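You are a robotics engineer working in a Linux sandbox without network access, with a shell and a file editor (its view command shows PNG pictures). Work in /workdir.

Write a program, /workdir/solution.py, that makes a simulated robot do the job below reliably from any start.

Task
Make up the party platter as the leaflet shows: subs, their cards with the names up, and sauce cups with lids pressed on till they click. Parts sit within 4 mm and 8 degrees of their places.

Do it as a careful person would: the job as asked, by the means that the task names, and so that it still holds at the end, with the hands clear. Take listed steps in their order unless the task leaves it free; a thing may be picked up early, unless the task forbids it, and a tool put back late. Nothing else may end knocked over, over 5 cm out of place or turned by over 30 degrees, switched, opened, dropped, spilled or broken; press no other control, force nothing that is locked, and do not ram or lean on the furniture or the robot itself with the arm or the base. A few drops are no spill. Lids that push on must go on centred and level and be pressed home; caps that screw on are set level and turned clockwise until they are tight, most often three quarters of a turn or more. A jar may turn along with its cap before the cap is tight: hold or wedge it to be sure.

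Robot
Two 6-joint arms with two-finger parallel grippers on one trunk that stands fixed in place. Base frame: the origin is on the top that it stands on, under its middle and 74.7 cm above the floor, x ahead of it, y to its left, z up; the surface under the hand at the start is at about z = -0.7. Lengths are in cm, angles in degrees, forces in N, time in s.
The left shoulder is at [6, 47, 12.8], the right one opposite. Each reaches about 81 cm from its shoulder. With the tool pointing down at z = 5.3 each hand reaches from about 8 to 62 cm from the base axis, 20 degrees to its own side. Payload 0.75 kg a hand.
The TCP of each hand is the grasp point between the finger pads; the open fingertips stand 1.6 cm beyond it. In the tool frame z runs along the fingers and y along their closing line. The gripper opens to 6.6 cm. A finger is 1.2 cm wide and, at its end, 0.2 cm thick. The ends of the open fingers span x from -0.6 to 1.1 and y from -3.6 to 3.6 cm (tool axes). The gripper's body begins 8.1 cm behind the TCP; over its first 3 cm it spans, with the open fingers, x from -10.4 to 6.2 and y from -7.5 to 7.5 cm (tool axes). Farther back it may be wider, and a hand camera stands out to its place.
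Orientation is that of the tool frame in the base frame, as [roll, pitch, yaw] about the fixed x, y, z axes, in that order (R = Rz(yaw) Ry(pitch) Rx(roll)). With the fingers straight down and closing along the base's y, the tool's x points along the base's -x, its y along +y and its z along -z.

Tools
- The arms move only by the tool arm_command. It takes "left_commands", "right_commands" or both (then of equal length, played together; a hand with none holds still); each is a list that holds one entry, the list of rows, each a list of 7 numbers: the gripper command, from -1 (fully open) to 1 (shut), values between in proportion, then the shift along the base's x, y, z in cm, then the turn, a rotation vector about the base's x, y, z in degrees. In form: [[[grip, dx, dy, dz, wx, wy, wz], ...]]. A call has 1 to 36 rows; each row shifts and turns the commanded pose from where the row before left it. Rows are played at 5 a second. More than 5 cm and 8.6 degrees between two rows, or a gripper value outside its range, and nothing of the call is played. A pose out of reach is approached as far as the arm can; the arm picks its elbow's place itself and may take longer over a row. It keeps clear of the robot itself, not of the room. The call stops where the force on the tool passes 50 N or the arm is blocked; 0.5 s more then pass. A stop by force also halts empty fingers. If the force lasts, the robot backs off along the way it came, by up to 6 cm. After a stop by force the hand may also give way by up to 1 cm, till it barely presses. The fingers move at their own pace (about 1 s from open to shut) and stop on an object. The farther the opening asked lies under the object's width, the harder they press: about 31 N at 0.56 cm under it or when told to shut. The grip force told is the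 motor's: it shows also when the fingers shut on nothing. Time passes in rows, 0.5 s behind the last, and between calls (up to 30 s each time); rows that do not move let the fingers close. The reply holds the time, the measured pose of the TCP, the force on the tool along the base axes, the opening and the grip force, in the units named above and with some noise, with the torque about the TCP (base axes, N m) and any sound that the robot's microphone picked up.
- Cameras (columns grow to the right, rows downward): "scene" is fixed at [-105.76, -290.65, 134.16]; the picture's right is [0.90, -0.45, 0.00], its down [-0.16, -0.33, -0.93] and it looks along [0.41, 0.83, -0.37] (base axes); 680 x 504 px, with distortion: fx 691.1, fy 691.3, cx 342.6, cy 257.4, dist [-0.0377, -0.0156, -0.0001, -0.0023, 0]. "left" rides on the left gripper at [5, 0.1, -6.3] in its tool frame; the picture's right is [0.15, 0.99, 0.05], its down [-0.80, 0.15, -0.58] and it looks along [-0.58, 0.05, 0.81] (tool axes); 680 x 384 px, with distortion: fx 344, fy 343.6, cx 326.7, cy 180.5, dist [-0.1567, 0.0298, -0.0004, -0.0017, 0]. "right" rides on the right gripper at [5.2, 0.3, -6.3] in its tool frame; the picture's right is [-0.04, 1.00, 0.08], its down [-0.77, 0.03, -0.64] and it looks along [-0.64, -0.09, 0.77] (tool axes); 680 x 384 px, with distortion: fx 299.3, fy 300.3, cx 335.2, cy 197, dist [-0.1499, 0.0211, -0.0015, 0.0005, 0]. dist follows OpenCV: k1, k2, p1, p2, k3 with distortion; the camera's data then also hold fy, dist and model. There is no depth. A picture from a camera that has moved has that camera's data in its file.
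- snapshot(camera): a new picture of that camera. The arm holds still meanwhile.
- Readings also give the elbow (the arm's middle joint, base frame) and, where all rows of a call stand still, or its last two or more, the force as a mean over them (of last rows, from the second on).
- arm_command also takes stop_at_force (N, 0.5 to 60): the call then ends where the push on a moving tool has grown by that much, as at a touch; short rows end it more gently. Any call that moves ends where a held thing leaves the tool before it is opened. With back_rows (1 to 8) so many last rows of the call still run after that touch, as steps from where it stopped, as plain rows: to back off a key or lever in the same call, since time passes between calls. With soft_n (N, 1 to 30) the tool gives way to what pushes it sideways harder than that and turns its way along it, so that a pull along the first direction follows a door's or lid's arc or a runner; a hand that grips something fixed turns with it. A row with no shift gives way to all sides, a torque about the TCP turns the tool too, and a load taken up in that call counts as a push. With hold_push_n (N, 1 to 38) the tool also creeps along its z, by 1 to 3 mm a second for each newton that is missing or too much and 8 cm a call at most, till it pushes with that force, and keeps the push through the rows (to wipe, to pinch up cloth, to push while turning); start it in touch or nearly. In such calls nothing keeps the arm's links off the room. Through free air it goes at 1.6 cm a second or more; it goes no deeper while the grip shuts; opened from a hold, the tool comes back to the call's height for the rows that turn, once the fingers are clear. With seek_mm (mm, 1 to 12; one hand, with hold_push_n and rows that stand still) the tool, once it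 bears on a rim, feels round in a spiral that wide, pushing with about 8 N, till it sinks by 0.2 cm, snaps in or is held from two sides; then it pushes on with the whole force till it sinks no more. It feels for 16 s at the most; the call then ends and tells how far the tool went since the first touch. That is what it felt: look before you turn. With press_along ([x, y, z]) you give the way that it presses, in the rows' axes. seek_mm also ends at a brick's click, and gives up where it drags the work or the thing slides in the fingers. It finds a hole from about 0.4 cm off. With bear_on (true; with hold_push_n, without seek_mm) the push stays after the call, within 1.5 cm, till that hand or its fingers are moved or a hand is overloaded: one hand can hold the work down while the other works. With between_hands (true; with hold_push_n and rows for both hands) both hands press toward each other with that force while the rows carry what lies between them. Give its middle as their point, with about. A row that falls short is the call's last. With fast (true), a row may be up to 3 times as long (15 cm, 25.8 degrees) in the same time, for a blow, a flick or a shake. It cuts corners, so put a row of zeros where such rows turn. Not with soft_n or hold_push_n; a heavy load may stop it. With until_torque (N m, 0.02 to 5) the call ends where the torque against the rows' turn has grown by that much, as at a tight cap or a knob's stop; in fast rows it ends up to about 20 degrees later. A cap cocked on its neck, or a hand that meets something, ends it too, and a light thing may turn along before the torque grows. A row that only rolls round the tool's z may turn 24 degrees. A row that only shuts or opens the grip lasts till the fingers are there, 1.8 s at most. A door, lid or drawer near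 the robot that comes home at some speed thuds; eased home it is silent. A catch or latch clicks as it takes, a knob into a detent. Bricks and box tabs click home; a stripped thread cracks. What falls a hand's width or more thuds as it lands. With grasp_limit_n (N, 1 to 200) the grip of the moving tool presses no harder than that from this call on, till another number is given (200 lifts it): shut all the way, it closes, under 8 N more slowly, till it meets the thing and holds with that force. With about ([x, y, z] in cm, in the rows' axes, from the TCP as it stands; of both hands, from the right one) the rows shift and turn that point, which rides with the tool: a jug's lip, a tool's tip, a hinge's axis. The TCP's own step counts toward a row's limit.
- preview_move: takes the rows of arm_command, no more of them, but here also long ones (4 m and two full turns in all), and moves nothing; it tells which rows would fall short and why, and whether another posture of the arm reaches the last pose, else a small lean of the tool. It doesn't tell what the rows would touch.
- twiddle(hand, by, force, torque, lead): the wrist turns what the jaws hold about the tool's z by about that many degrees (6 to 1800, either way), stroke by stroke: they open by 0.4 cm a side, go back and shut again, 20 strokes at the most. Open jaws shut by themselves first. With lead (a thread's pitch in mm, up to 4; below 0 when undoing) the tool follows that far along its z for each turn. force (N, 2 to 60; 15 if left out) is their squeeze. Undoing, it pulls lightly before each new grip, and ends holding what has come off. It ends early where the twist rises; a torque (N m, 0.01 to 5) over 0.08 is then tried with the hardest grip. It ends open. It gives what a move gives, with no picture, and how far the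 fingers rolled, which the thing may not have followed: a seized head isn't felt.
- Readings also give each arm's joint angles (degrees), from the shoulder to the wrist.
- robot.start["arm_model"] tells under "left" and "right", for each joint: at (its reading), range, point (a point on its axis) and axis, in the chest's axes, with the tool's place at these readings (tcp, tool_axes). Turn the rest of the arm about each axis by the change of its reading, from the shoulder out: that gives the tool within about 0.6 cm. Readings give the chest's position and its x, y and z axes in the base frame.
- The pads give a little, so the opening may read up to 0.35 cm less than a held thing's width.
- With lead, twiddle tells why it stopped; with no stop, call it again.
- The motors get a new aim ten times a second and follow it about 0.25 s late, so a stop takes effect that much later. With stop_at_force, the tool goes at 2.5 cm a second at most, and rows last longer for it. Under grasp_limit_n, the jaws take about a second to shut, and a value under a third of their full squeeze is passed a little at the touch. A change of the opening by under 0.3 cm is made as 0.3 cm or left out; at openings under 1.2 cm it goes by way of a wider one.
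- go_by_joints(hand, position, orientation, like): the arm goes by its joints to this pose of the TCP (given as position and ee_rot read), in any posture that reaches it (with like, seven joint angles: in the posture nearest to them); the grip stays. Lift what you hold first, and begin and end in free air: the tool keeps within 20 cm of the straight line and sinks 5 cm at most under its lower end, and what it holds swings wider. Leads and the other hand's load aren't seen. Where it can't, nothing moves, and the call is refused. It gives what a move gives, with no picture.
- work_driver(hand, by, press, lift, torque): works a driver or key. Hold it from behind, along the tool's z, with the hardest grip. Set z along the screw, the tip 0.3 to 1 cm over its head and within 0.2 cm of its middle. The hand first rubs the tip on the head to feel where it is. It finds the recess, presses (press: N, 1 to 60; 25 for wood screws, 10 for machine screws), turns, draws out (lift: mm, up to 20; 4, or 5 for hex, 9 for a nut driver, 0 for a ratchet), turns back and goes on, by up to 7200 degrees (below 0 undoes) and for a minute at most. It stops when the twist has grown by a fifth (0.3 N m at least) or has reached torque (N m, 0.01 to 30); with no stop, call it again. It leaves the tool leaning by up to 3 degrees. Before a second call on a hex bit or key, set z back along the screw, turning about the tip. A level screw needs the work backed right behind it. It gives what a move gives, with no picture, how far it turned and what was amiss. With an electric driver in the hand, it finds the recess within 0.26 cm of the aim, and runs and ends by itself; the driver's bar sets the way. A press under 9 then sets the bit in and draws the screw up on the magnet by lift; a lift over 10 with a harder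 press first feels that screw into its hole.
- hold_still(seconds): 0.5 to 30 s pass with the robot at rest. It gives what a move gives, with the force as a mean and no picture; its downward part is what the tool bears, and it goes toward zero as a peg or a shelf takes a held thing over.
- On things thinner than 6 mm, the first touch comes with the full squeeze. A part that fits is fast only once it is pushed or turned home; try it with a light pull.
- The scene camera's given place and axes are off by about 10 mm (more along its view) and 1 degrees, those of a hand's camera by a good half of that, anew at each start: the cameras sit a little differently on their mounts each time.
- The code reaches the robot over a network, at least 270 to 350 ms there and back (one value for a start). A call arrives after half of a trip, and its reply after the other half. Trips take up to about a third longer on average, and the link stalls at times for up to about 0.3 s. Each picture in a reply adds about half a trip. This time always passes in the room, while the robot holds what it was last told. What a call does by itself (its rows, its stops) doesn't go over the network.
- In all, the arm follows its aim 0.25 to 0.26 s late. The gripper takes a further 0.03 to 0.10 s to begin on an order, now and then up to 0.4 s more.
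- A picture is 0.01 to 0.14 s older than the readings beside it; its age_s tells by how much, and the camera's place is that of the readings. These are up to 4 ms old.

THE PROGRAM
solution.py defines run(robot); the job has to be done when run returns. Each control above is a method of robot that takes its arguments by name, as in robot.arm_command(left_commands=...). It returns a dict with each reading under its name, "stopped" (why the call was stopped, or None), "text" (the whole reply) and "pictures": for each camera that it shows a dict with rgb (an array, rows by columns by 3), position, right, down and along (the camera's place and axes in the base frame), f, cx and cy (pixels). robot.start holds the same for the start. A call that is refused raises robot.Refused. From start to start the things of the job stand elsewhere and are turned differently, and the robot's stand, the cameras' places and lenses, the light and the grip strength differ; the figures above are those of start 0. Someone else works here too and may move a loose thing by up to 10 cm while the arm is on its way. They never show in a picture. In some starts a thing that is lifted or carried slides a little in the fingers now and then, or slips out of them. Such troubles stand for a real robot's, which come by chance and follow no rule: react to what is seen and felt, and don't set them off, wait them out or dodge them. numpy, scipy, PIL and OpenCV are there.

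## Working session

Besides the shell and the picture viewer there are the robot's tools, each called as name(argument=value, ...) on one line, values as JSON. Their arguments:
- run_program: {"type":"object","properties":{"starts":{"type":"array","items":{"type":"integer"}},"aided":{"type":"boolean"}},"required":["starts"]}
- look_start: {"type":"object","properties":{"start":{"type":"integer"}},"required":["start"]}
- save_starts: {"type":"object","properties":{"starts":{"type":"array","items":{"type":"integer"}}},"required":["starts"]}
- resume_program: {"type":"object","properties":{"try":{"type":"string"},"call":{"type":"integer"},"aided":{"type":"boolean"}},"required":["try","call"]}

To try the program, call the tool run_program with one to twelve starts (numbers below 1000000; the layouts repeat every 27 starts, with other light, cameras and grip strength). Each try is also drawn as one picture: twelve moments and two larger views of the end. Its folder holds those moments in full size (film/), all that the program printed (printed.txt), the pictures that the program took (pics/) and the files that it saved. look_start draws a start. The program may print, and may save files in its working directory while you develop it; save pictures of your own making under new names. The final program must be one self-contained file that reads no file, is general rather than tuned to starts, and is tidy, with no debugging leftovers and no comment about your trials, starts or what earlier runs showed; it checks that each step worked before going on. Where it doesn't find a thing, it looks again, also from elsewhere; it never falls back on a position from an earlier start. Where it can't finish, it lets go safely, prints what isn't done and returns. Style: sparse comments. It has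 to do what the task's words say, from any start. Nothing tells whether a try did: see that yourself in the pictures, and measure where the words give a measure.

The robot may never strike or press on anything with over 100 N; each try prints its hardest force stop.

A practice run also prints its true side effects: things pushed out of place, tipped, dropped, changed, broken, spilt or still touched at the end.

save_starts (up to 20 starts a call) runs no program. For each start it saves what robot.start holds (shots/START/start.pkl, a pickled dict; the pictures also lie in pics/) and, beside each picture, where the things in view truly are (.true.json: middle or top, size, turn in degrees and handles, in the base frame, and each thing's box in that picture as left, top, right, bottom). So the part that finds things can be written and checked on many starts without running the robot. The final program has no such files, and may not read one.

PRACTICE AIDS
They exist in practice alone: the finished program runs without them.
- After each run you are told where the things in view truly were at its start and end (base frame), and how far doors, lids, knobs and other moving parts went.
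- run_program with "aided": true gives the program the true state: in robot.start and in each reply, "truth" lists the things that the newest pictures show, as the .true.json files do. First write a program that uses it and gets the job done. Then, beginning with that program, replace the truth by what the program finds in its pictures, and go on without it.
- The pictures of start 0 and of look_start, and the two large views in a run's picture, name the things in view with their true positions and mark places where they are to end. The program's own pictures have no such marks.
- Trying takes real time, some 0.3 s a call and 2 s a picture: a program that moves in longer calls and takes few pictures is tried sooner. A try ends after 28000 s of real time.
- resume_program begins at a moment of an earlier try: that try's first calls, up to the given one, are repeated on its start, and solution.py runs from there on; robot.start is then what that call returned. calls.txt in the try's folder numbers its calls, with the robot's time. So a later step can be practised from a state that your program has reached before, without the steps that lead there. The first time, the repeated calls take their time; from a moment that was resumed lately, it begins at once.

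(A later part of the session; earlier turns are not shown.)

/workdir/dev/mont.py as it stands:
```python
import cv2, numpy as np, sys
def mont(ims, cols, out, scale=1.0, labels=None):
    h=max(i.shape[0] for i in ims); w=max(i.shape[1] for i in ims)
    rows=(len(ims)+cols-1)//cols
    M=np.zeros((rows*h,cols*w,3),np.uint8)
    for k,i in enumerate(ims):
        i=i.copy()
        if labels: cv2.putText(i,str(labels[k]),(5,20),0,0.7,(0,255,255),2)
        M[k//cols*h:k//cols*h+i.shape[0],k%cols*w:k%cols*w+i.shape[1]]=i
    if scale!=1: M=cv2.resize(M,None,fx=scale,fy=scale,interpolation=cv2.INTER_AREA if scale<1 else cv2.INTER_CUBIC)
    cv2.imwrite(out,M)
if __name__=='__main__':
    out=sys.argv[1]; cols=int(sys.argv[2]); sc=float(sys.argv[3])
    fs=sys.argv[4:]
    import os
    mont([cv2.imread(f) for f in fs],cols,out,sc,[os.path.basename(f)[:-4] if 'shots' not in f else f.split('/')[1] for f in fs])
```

View /tmp/z.png

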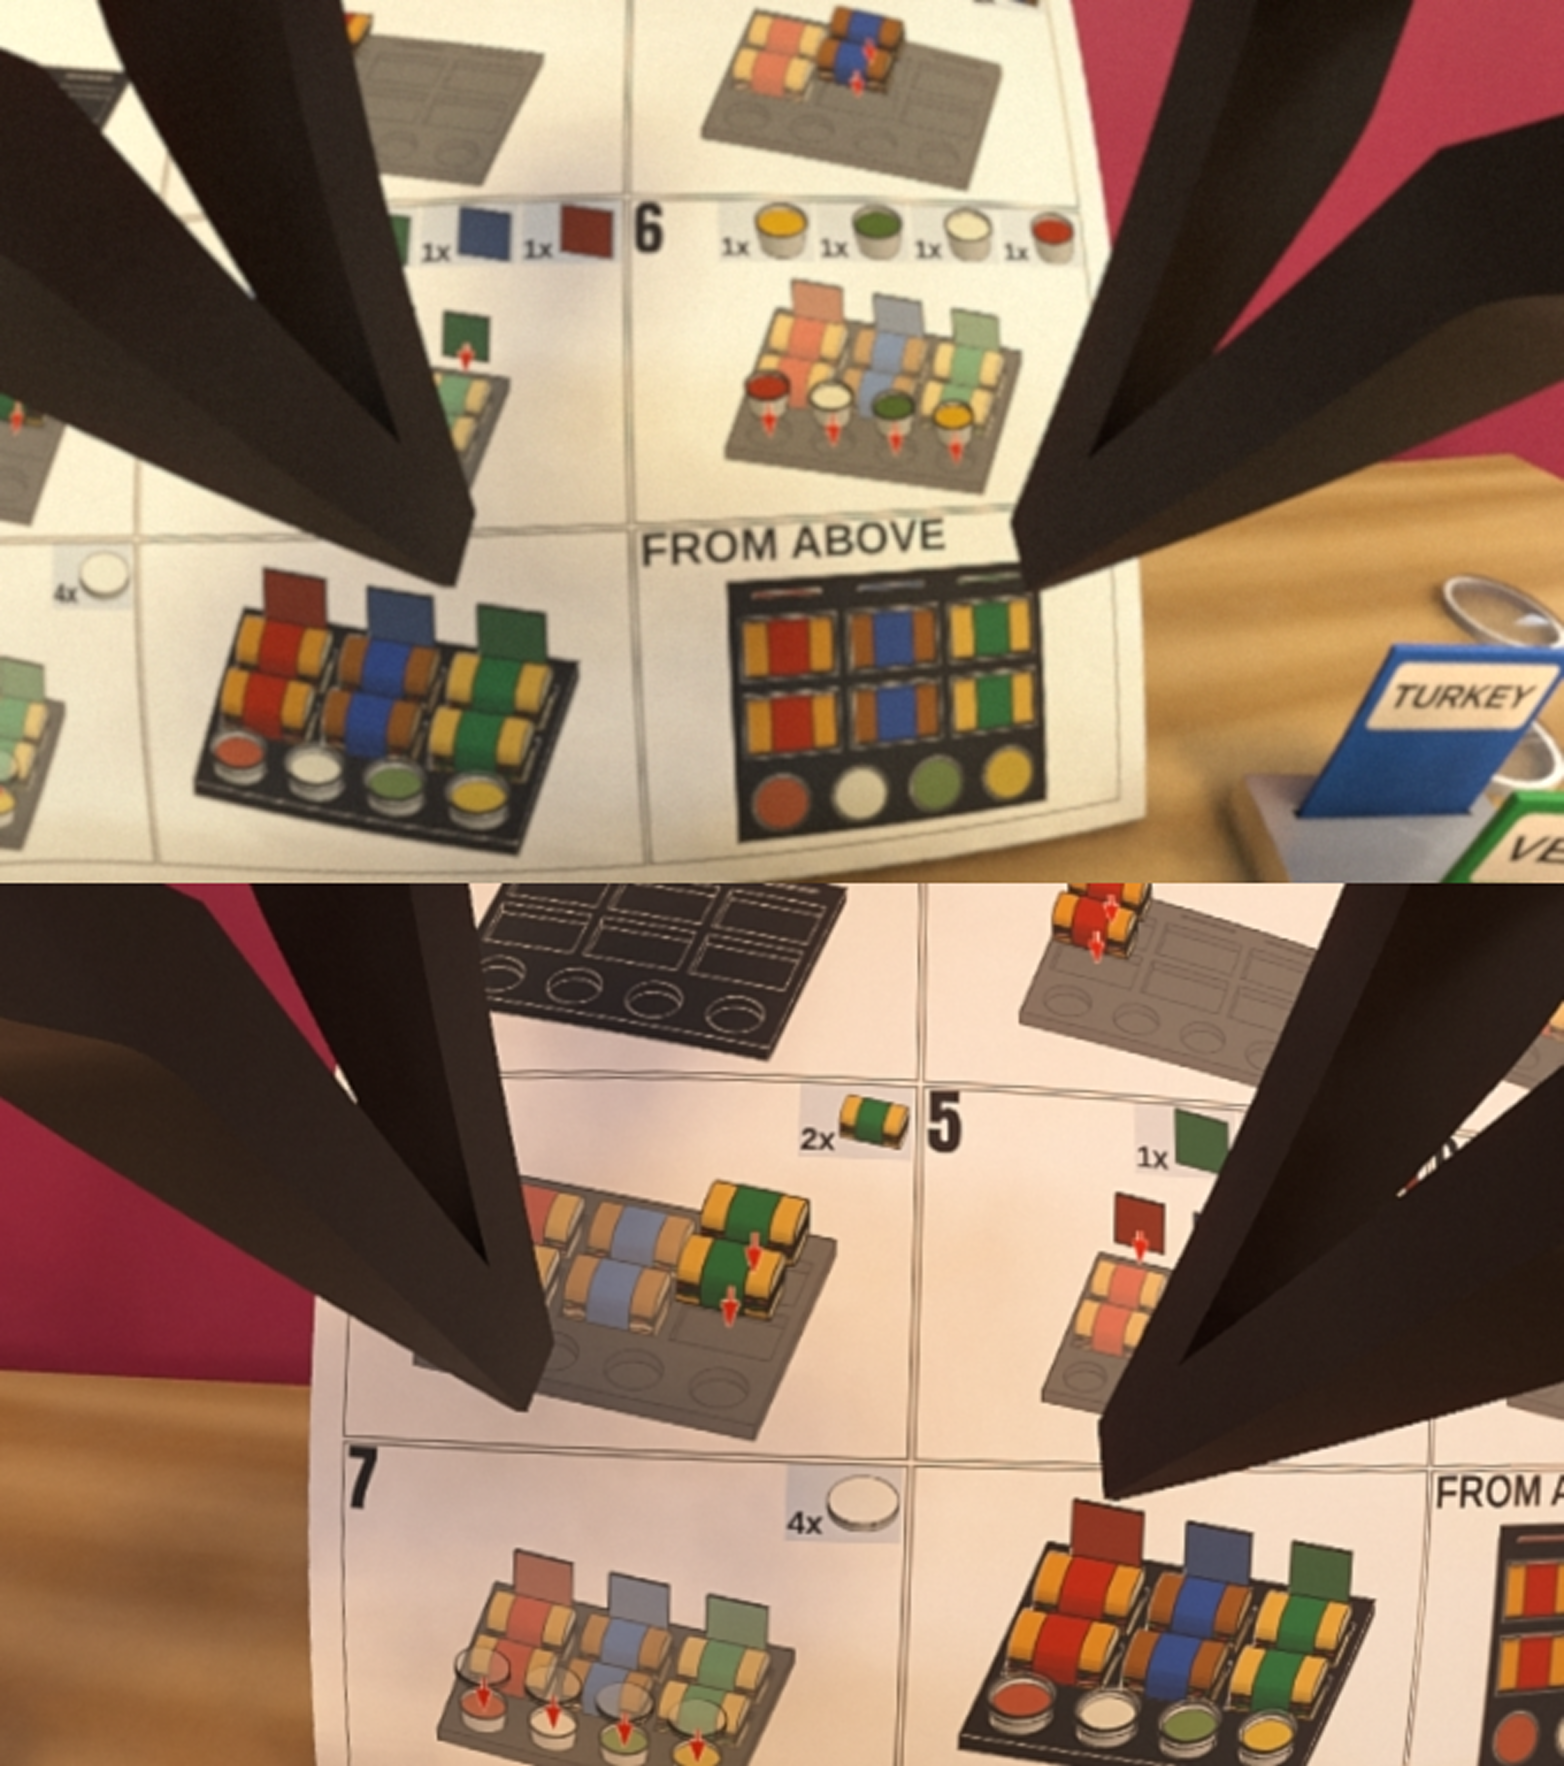

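View /tmp/m.png

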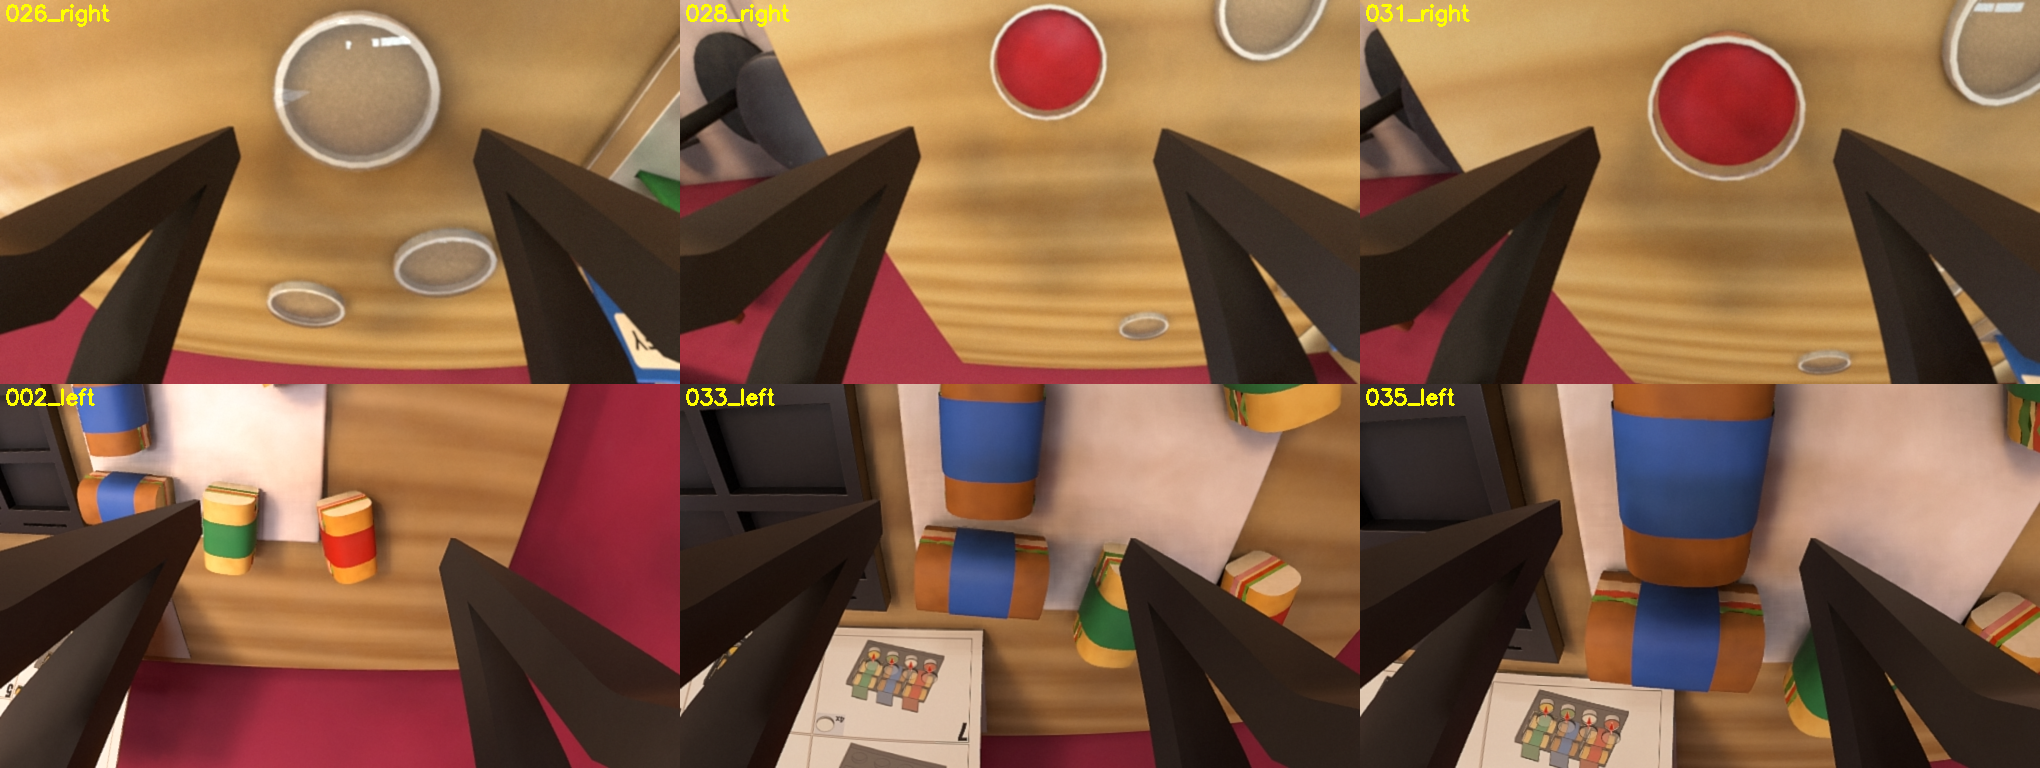

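View /workdir/runs/004_start0/film.png

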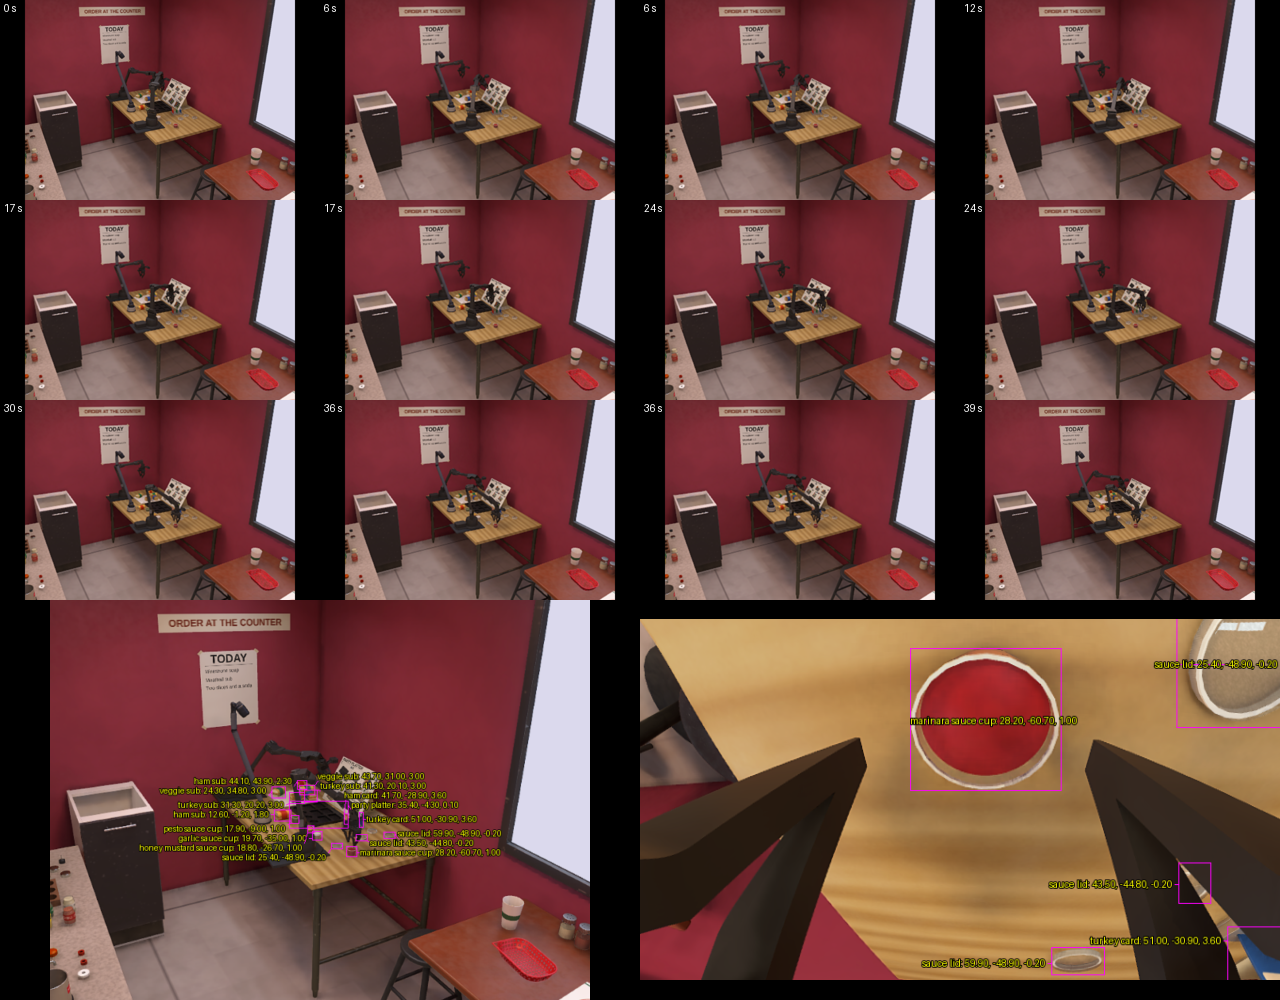

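```bash
cd /workdir && cat > dev/lay.py <<'E'
import json,glob,numpy as np,cv2,os,sys
sys.path.insert(0,'/workdir/dev')
from mont import mont
def things(s):
    T={}
    for c in ('scene','left','right'):
        for t in json.load(open(f'/workdir/shots/{s}/pics/000_{c}.true.json'))['things']:
            T[(t['name'],tuple(t['centre']))]=t
    return list(T.values())
col={'ham':(0,0,255),'turkey':(255,0,0),'veggie':(0,160,0),'marinara':(0,0,255),'garlic':(150,150,150),'pesto':(0,160,0),'honey':(0,200,230),'sauce':(0,0,0),'party':(0,0,0)}
def draw(T,k=3.3):
    im=np.full((int(85*k),int(150*k),3),255,np.uint8)
    P=lambda x,y:(int((75-y)*k),int((80-x)*k))
    for y in (47,-47):
        cv2.circle(im,P(6,y),int(59*k),(200,200,200),1); cv2.circle(im,P(6,y),int(69*k),(230,200,200),1); cv2.circle(im,P(6,y),int(6*k),(100,100,100),-1)
    cv2.circle(im,P(0,0),5,(100,100,100),-1)
    for t in T:
        c=col.get(t['name'].split()[0],(128,0,128)); x,y,_=t['centre']
        if t['name'].split()[-1] in('cup','lid'):
            cv2.circle(im,P(x,y),int(t['size'][0]/2*k),c,-1 if 'cup' in t['name'] else 1)
        else:
            a=np.radians(t['yaw']); u=np.array([np.cos(a),np.sin(a)]); v=np.array([-u[1],u[0]])
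            q=[np.array([x,y])+i*u*t['size'][0]/2+j*v*t['size'][1]/2 for i,j in((1,1),(1,-1),(-1,-1),(-1,1))]
            cv2.polylines(im,[np.array([P(*p) for p in q])],True,c,1)
            if 'platter' in t['name']: cv2.line(im,P(*q[0]),P(*q[3]),(0,0,0),3)
            if t['tilt']>2: cv2.putText(im,str(t['tilt']),P(x,y+2),0,0.4,(0,0,0),1)
    return im
if __name__=='__main__':
    mont([draw(things(s)) for s in range(27)],4,'/tmp/m.png',1,list(range(27)))
E
python3 dev/lay.py
```

```text
(no output)
```

View /tmp/m.png

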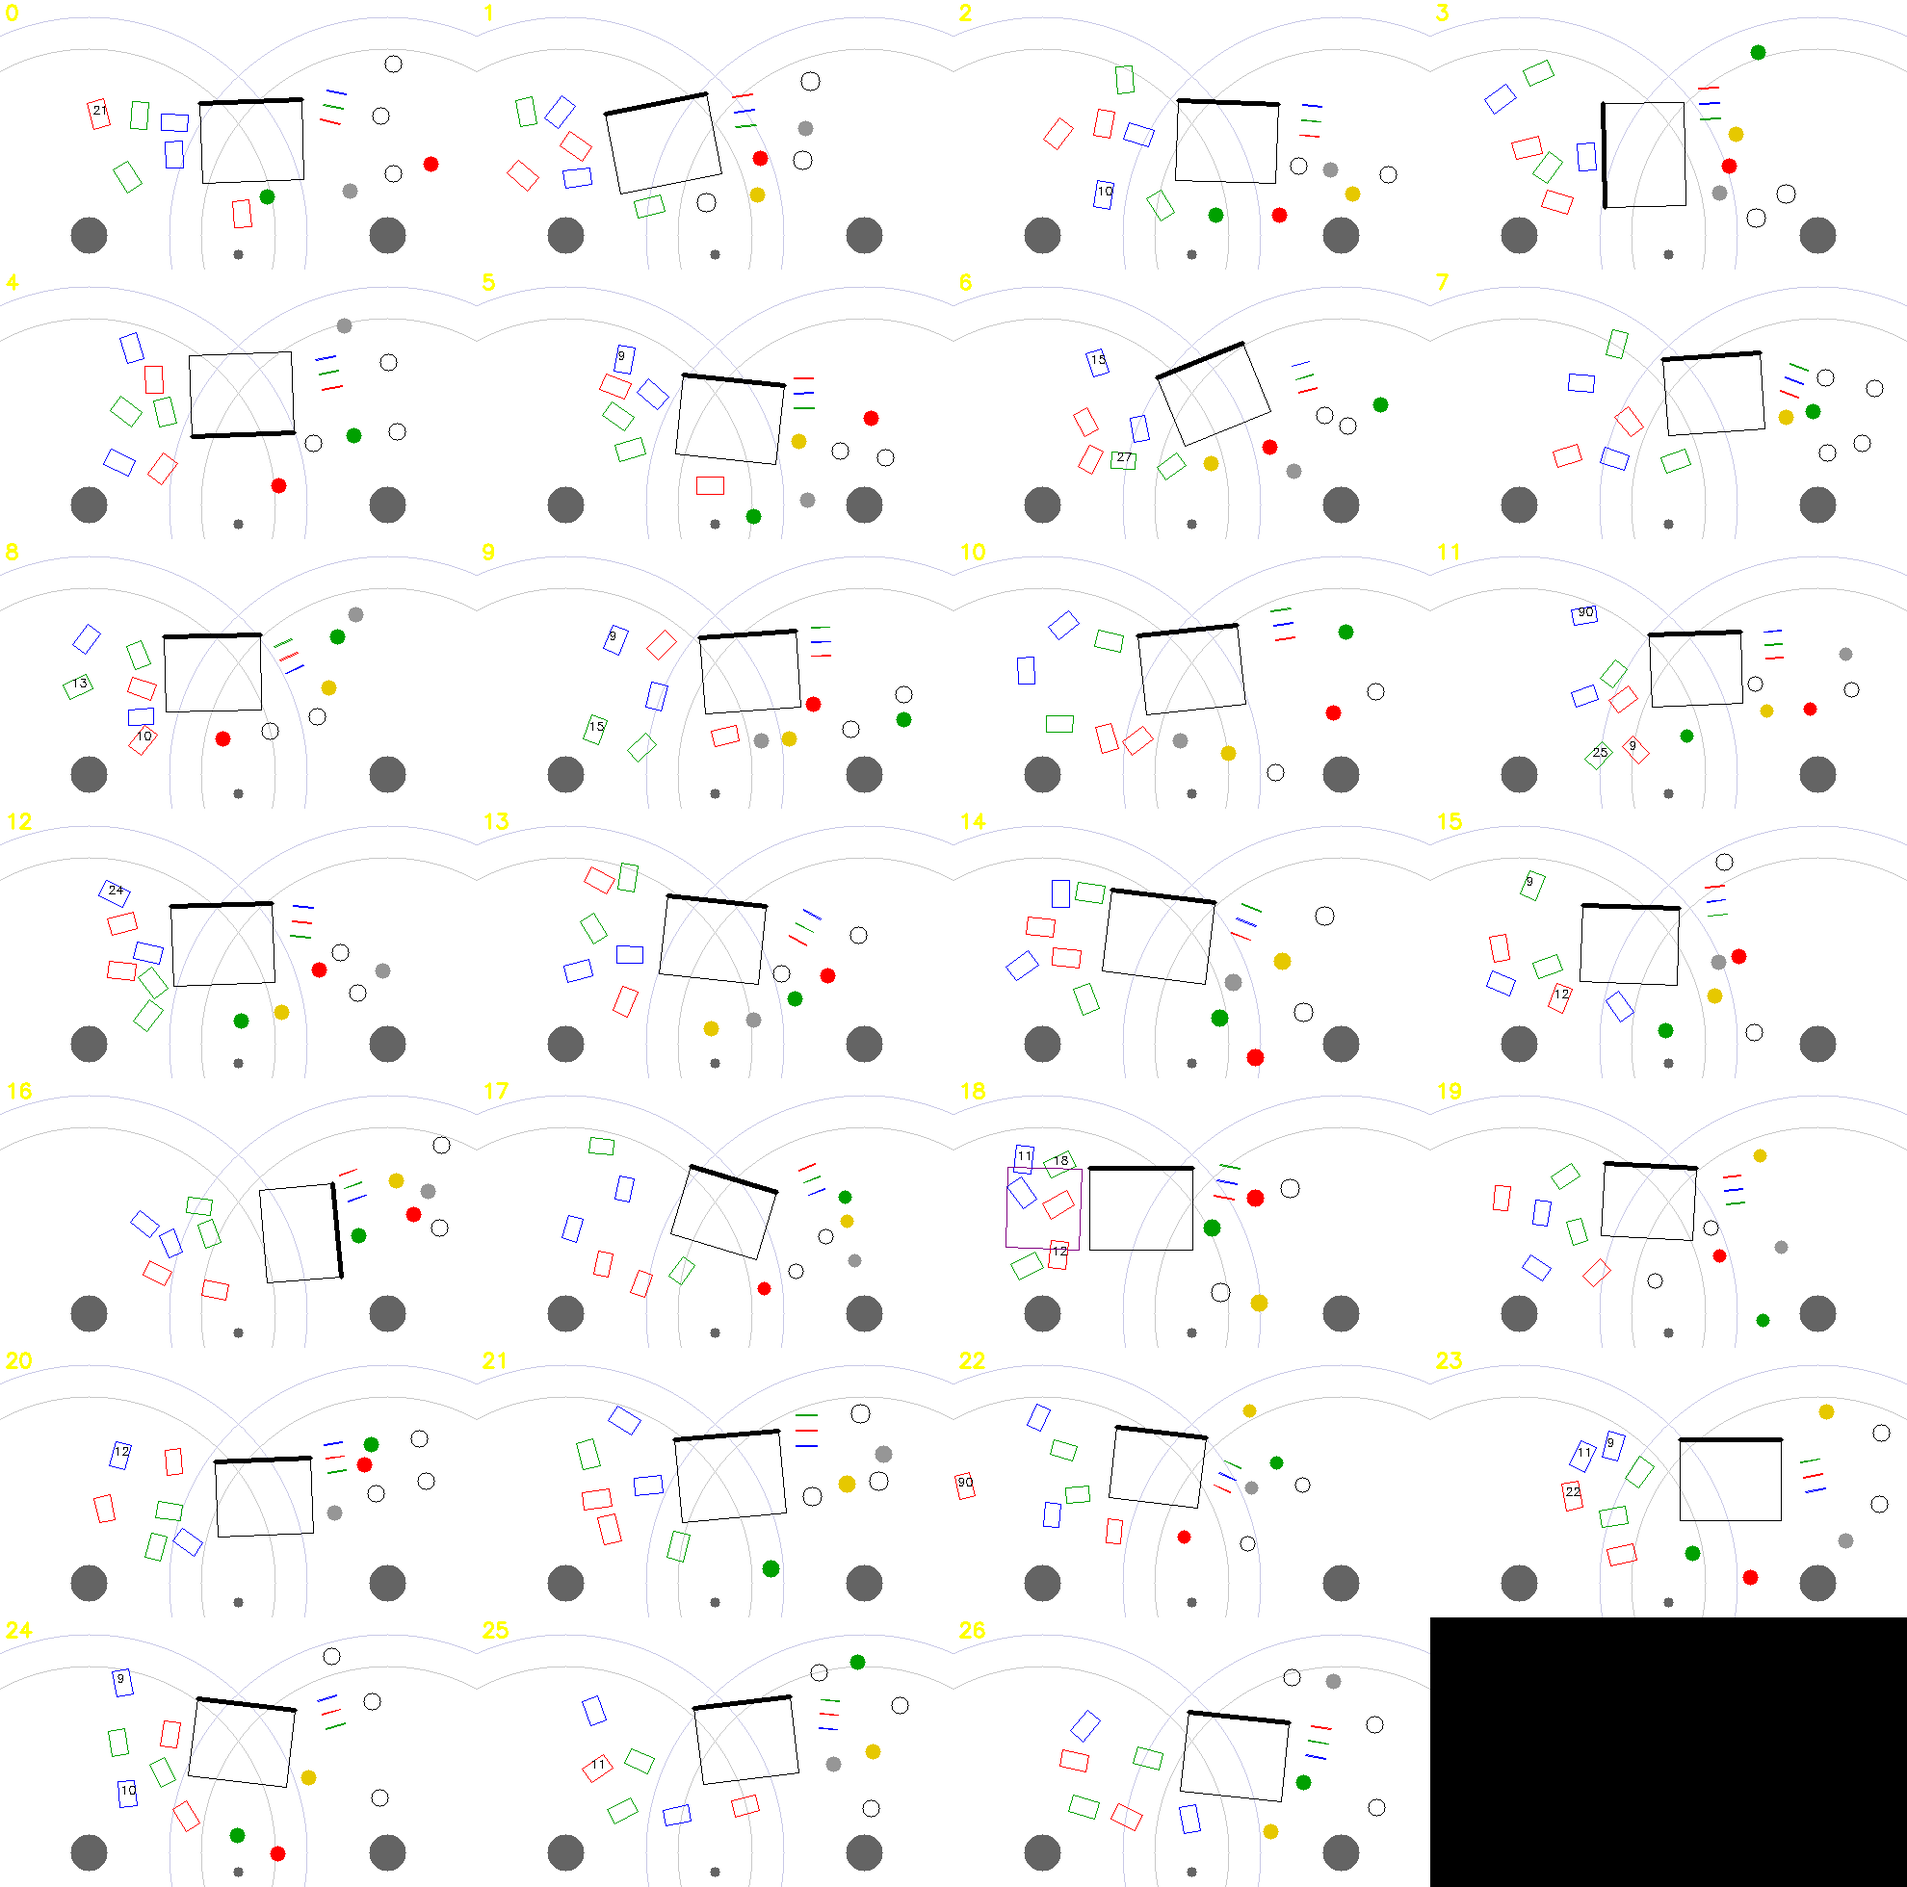

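```bash
cd /workdir && mkdir -p src && cat > src/a_geom.py <<'E'
import itertools

import cv2
import numpy as np
from scipy import ndimage
from scipy.optimize import least_squares
from scipy.spatial.transform import Rotation

HANDS = ("left", "right")
UP = np.array([0.0, 0.0, 1.0])


# ---------------------------------------------------------------- geometry

def unit(v):
    v = np.asarray(v, float)
    return v / np.maximum(np.linalg.norm(v, axis=-1, keepdims=True), 1e-12)


def wrap(angle, period=360.0):
    return (angle + period / 2) % period - period / 2


def turn(vector):
    return cv2.Rodrigues(np.radians(np.asarray(vector, float)))[0]


def turn_of(R):
    return Rotation.from_matrix(R[:3, :3]).as_rotvec(degrees=True)


def rot_x(a):
    c, s = np.cos(np.radians(a)), np.sin(np.radians(a))
    return np.array([[1, 0, 0], [0, c, -s], [0, s, c]])


def rot_y(a):
    c, s = np.cos(np.radians(a)), np.sin(np.radians(a))
    return np.array([[c, 0, s], [0, 1, 0], [-s, 0, c]])


def rot_z(a):
    c, s = np.cos(np.radians(a)), np.sin(np.radians(a))
    return np.array([[c, -s, 0], [s, c, 0], [0, 0, 1]])


def pose(p=(0, 0, 0), R=None):
    T = np.eye(4)
    T[:3, 3] = p
    if R is not None:
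        T[:3, :3] = R[:3, :3]
    return T


def inv(T):
    return pose(-T[:3, :3].T @ T[:3, 3], T[:3, :3].T)


def apply(T, points):
    return np.asarray(points, float) @ T[:3, :3].T + T[:3, 3]


def nudge(v):
    return pose(v[:3], turn(v[3:6]))


def shifted(T, d):
    return pose(T[:3, 3] + d, T)


def difference(A, B):
    """Shift and turn, in base axes, that lead from pose B to pose A."""
    return np.r_[A[:3, 3] - B[:3, 3], turn_of(A[:3, :3] @ B[:3, :3].T)]


def moved(T, d):
    return pose(T[:3, 3] + d[:3], turn(d[3:]) @ T[:3, :3])


def bearing(v):
    return np.degrees(np.arctan2(v[1], v[0]))


def heading(a):
    return np.array([np.cos(np.radians(a)), np.sin(np.radians(a)), 0.0])


def angle_between(a, b):
    return np.degrees(np.arccos(np.clip(unit(a) @ unit(b), -1, 1)))


def downward(yaw, pitch=0.0, roll=0.0):
    """Tool axes: fingers down, camera facing yaw, fingers swung ahead by pitch and to the left by roll."""
    return rot_z(yaw) @ rot_x(roll) @ rot_y(180 - pitch)


class Kinematics:
    """Waist, shoulder, elbow and a spherical wrist; both arms count their angles alike."""

    def __init__(self, model, chest):
        points = np.array(model["point"]) + chest
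        self.shoulder = points[1]
        upper = points[3] - points[1]
        self.upper = np.linalg.norm(upper)
        self.fore = np.linalg.norm(points[5] - points[3])
        self.hand = np.linalg.norm(np.array(model["tcp"]) + chest - points[5])
        out = heading(bearing(points[5] - points[1]))
        self.crank = np.degrees(np.arctan2(upper @ out, upper[2])) - model["at"][1]
        self.limits = np.array(model["range"])[[0, 1, 3, 4, 5, 6]]

    def chain(self, q):
        """Tool pose, and a point and an axis for each joint."""
        R0 = rot_z(q[0])
        elbow = self.shoulder + (R0 @ rot_y(q[1] + self.crank))[:, 2] * self.upper
        R2 = R0 @ rot_y(q[1] + q[2])
        wrist = elbow + R2[:, 2] * self.fore
        R3 = R2 @ rot_z(q[3])
        R5 = R3 @ rot_y(q[4]) @ rot_z(q[5])
        points = np.array([self.shoulder, self.shoulder, elbow, wrist, wrist, wrist])
        axes = np.array([UP, R0[:, 1], R0[:, 1], R2[:, 2], R3[:, 1], R5[:, 2]])
        return pose(wrist + R5[:, 2] * self.hand, R5), points, axes

    def forward(self, q):
        return self.chain(q)[0]

    def slack(self, T):
        return self.upper + self.fore - np.linalg.norm(T[:3, 3] - T[:3, 2] * self.hand - self.shoulder)

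    def inverse(self, T):
        w = T[:3, 3] - T[:3, 2] * self.hand - self.shoulder
        d = np.linalg.norm(w)
        bend = np.arccos(np.clip((d * d - self.upper ** 2 - self.fore ** 2) / (2 * self.upper * self.fore), -1, 1))
        lean = np.arccos(w[2] / d) - np.arctan2(self.fore * np.sin(bend), self.upper + self.fore * np.cos(bend))
        q0, q1, q2 = bearing(w), np.degrees(lean) - self.crank, np.degrees(bend) + self.crank
        M = (rot_z(q0) @ rot_y(q1 + q2)).T @ T[:3, :3]
        q4 = np.degrees(np.arccos(np.clip(M[2, 2], -1, 1)))
        return np.array([q0, q1, q2, bearing(M[:, 2]), q4, bearing([-M[2, 0], M[2, 1]])])

    def reaches(self, T, slack=1.2, spare=5.0):
        if self.slack(T) < slack:
            return False
        q = self.inverse(T)
        inside = np.all(q > self.limits[:, 0] + spare) and np.all(q < self.limits[:, 1] - spare)
        return bool(inside and q[2] < 160 and q[4] > 15 and abs(q[3]) < 100)
E
cat > src/x_exp1.py <<'E'
import pickle
def run(robot):
    LOG=[('start',None,robot.start)]
    last=[robot.start]
    def meas(h):
        r=last[0]; return pose(r[h+'_position'],Rotation.from_euler('xyz',r[h+'_ee_rot'],degrees=True).as_matrix())
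    def cmd(h,rows,**k):
        r=robot.arm_command(**{h+'_commands':[[list(map(float,x)) for x in rows]]},**k); last[0]=r
        LOG.append(('move',(h,rows),r))
        print(len(rows),np.round(np.sum(rows,0)[1:],2).tolist(),'->',r['time_s'],r[h+'_position'],r[h+'_ee_rot'],r[h+'_joint angles'],r[h+'_ft_force'],r[h+'_gripper_width'])
    def move(h,T):
        d=difference(T,meas(h)); n=int(max(1,np.ceil(np.linalg.norm(d[:3])/4),np.ceil(np.linalg.norm(d[3:])/8)))
        cmd(h,[[-1,*(d/n)]]*n)
    h='right'
    move(h,pose([45,-47,15],downward(0)))
    Z=[-1,0,0,0,0,0,0]
    cmd(h,[Z]);cmd(h,[Z]*5);cmd(h,[Z]*10)
    for ax in (1,2,3):
        for sg in (1,-1):
            print('axis',ax,sg)
            for i in range(7):
                r=list(Z); r[ax]=0.15*sg; cmd(h,[r])
    for ax in (1,2,3):
        for sg in (1,-1):
            print('axis',ax,sg)
            for i in range(2):
                r=list(Z); r[ax]=0.5*sg; cmd(h,[r]*4)
            cmd(h,[Z]*5)
    pickle.dump(LOG,open('log.pkl','wb'))
E
cat src/a_geom.py src/x_exp1.py > solution.py
```

```text
(no output)
```

run_program(starts=[0])

```text
start 0: the program ran to its end; ended at 82 s after 64 calls; force stops 0; side effects: none; picture: runs/005_start0/film.png
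truly, at the start (base frame, cm): party platter middle [35.4, -4.3, 0.1], turned -88.0 degrees; ham sub middle [12.6, -1.2, 1.8], turned 5.0 degrees; ham sub middle [44.1, 43.9, 2.3], turned -166.0 degrees; ham card middle [41.7, -28.9, 3.6], turned -102.0 degrees; turkey sub middle [31.3, 20.2, 3.0], turned 2.0 degrees; turkey sub middle [41.3, 20.1, 3.0], turned 88.0 degrees; turkey card middle [51.0, -30.9, 3.6], turned -102.0 degrees; veggie sub middle [43.7, 31.0, 3.0], turned 176.0 degrees; veggie sub middle [24.3, 34.8, 3.0], turned 32.0 degrees; veggie card middle [46.3, -29.9, 3.6], turned -102.0 degrees; marinara sauce cup middle [28.2, -60.7, 1.0], turned -17.0 degrees; garlic sauce cup middle [19.7, -35.0, 1.0], turned -59.0 degrees; pesto sauce cup middle [17.9, -9.0, 1.0], turned -93.0 degrees; sauce lid middle [25.4, -48.9, -0.2], turned -170.0 degrees; sauce lid middle [59.9, -48.9, -0.2], turned 13.0 degrees; sauce lid middle [43.5, -44.8, -0.2], turned -66.0 degrees
truly, at the end (base frame, cm): party platter middle [35.4, -4.3, 0.1], turned -88.0 degrees; ham sub middle [12.6, -1.2, 1.8], turned 5.0 degrees; ham sub middle [44.1, 43.9, 2.3], turned -166.0 degrees; ham card middle [41.7, -28.9, 3.6], turned -102.0 degrees; turkey sub middle [31.3, 20.2, 3.0], turned 2.0 degrees; turkey sub middle [41.3, 20.1, 3.0], turned 88.0 degrees; turkey card middle [51.0, -30.9, 3.6], turned -102.0 degrees; veggie sub middle [43.7, 31.0, 3.0], turned 176.0 degrees; veggie sub middle [24.3, 34.8, 3.0], turned 32.0 degrees; veggie card middle [46.3, -29.9, 3.6], turned -102.0 degrees; marinara sauce cup middle [28.2, -60.7, 1.0], turned -17.0 degrees; garlic sauce cup middle [19.7, -35.0, 1.0], turned -59.0 degrees; pesto sauce cup middle [17.9, -9.0, 1.0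], turned -93.0 degrees; honey mustard sauce cup middle [18.8, -26.7, 1.0], turned -168.0 degrees; sauce lid middle [25.4, -48.9, -0.2], turned -170.0 degrees; sauce lid middle [59.9, -48.9, -0.2], turned 13.0 degrees
 [-5.7, 1.6, -0.9] 6.61
4 [2.0, 0.0, 0.0, 0.0, 0.0, 0.0] -> 54.7 [48.56, -46.85, 14.97] [179.3, -0.6, 179.9] [-0.1, 14.5, 0.0, 85.9, 0.7, 80.3, -0.2] [-5.1, 1.5, -1.2] 6.61
5 [0, 0, 0, 0, 0, 0] -> 56.5 [48.61, -46.85, 15.01] [179.3, -0.6, 179.9] [-0.1, 14.6, 0.0, 85.7, 0.7, 80.4, -0.2] [-6.6, 1.2, -2.0] 6.61
axis 1 -1
4 [-2.0, 0.0, 0.0, 0.0, 0.0, 0.0] -> 58.1 [46.99, -46.86, 14.54] [179.3, -1.2, 179.9] [-0.1, 12.1, 0.0, 90.2, 0.7, 79.0, -0.2] [5.9, 0.3, 0.6] 6.61
4 [-2.0, 0.0, 0.0, 0.0, 0.0, 0.0] -> 59.7 [45.01, -46.85, 14.62] [179.3, -1.1, 179.9] [-0.1, 8.4, 0.0, 95.2, 0.7, 77.6, -0.2] [6.3, -0.2, -0.1] 6.61
5 [0, 0, 0, 0, 0, 0] -> 61.6 [44.91, -46.84, 14.66] [179.3, -1.1, 179.9] [-0.1, 8.2, 0.0, 95.4, 0.7, 77.6, -0.2] [6.0, -0.1, 0.3] 6.61
axis 2 1
4 [0.0, 2.0, 0.0, 0.0, 0.0, 0.0] -> 63.2 [44.85, -45.21, 14.67] [179.4, -1.1, 180.0] [2.3, 8.1, 0.0, 95.4, 0.7, 77.6, 2.1] [4.5, -0.8, -0.3] 6.61
4 [0.0, 2.0, 0.0, 0.0, 0.0, 0.0] -> 64.8 [44.71, -43.23, 14.68] [179.4, -1.1, 180.0] [5.2, 8.1, 0.0, 95.5, 0.7, 77.6, 5.0] [0.1, -0.7, -1.1] 6.61
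5 [0, 0, 0, 0, 0, 0] -> 66.6 [44.71, -43.23, 14.68] [179.4, -1.1, 180.0] [5.2, 8.1, 0.0, 95.5, 0.7, 77.6, 5.0] [-0.7, -0.3, -1.4] 6.61
axis 2 -1
4 [0.0, -2.0, 0.0, 0.0, 0.0, 0.0] -> 68.2 [44.84, -44.81, 14.68] [179.4, -1.1, 179.9] [2.9, 8.1, 0.0, 95.4, 0.7, 77.6, 2.8] [1.7, 0.9, -1.9] 6.61
4 [0.0, -2.0, 0.0, 0.0, 0.0, 0.0] -> 69.9 [44.86, -46.82, 14.67] [179.3, -1.2, 179.9] [-0.1, 8.1, 0.0, 95.4, 0.7, 77.7, -0.1] [3.5, 0.9, 0.1] 6.61
5 [0, 0, 0, 0, 0, 0] -> 71.7 [44.86, -46.82, 14.67] [179.3, -1.2, 179.9] [-0.1, 8.1, 0.0, 95.4, 0.7, 77.7, -0.2] [4.8, 0.8, -0.2] 6.61
axis 3 1
4 [0.0, 0.0, 2.0, 0.0, 0.0, 0.0] -> 73.4 [44.7, -46.89, 16.27] [179.3, -1.8, 179.9] [-0.2, 7.5, 0.0, 93.1, 0.7, 81.2, -0.3] [-0.4, 1.5, -1.7] 6.61
4 [0.0, 0.0, 2.0, 0.0, 0.0, 0.0] -> 75.0 [44.76, -46.88, 18.15] [179.3, -1.8, -180.0] [-0.2, 7.1, 0.0, 90.1, 0.7, 84.7, -0.3] [1.5, 0.3, -3.1] 6.61
5 [0, 0, 0, 0, 0, 0] -> 76.8 [44.76, -46.88, 18.15] [179.3, -1.8, -180.0] [-0.2, 7.1, 0.0, 90.1, 0.7, 84.7, -0.3] [0.7, 0.9, -2.6] 6.61
axis 3 -1
4 [0.0, 0.0, -2.0, 0.0, 0.0, 0.0] -> 78.5 [45.1, -46.9, 17.12] [179.3, -0.4, 179.9] [-0.2, 7.1, 0.0, 92.0, 0.7, 81.3, -0.3] [3.5, 0.0, 1.1] 6.61
4 [0.0, 0.0, -2.0, 0.0, 0.0, 0.0] -> 80.1 [44.94, -46.88, 15.44] [179.3, 0.1, 179.9] [-0.2, 7.1, 0.0, 95.3, 0.7, 77.6, -0.3] [0.1, 1.2, 2.6] 6.61
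5 [0, 0, 0, 0, 0, 0] -> 82.0 [44.94, -46.88, 15.44] [179.3, 0.1, 179.9] [-0.2, 7.1, 0.0, 95.3, 0.7, 77.6, -0.3] [0.4, 0.2, 2.3] 6.61
```

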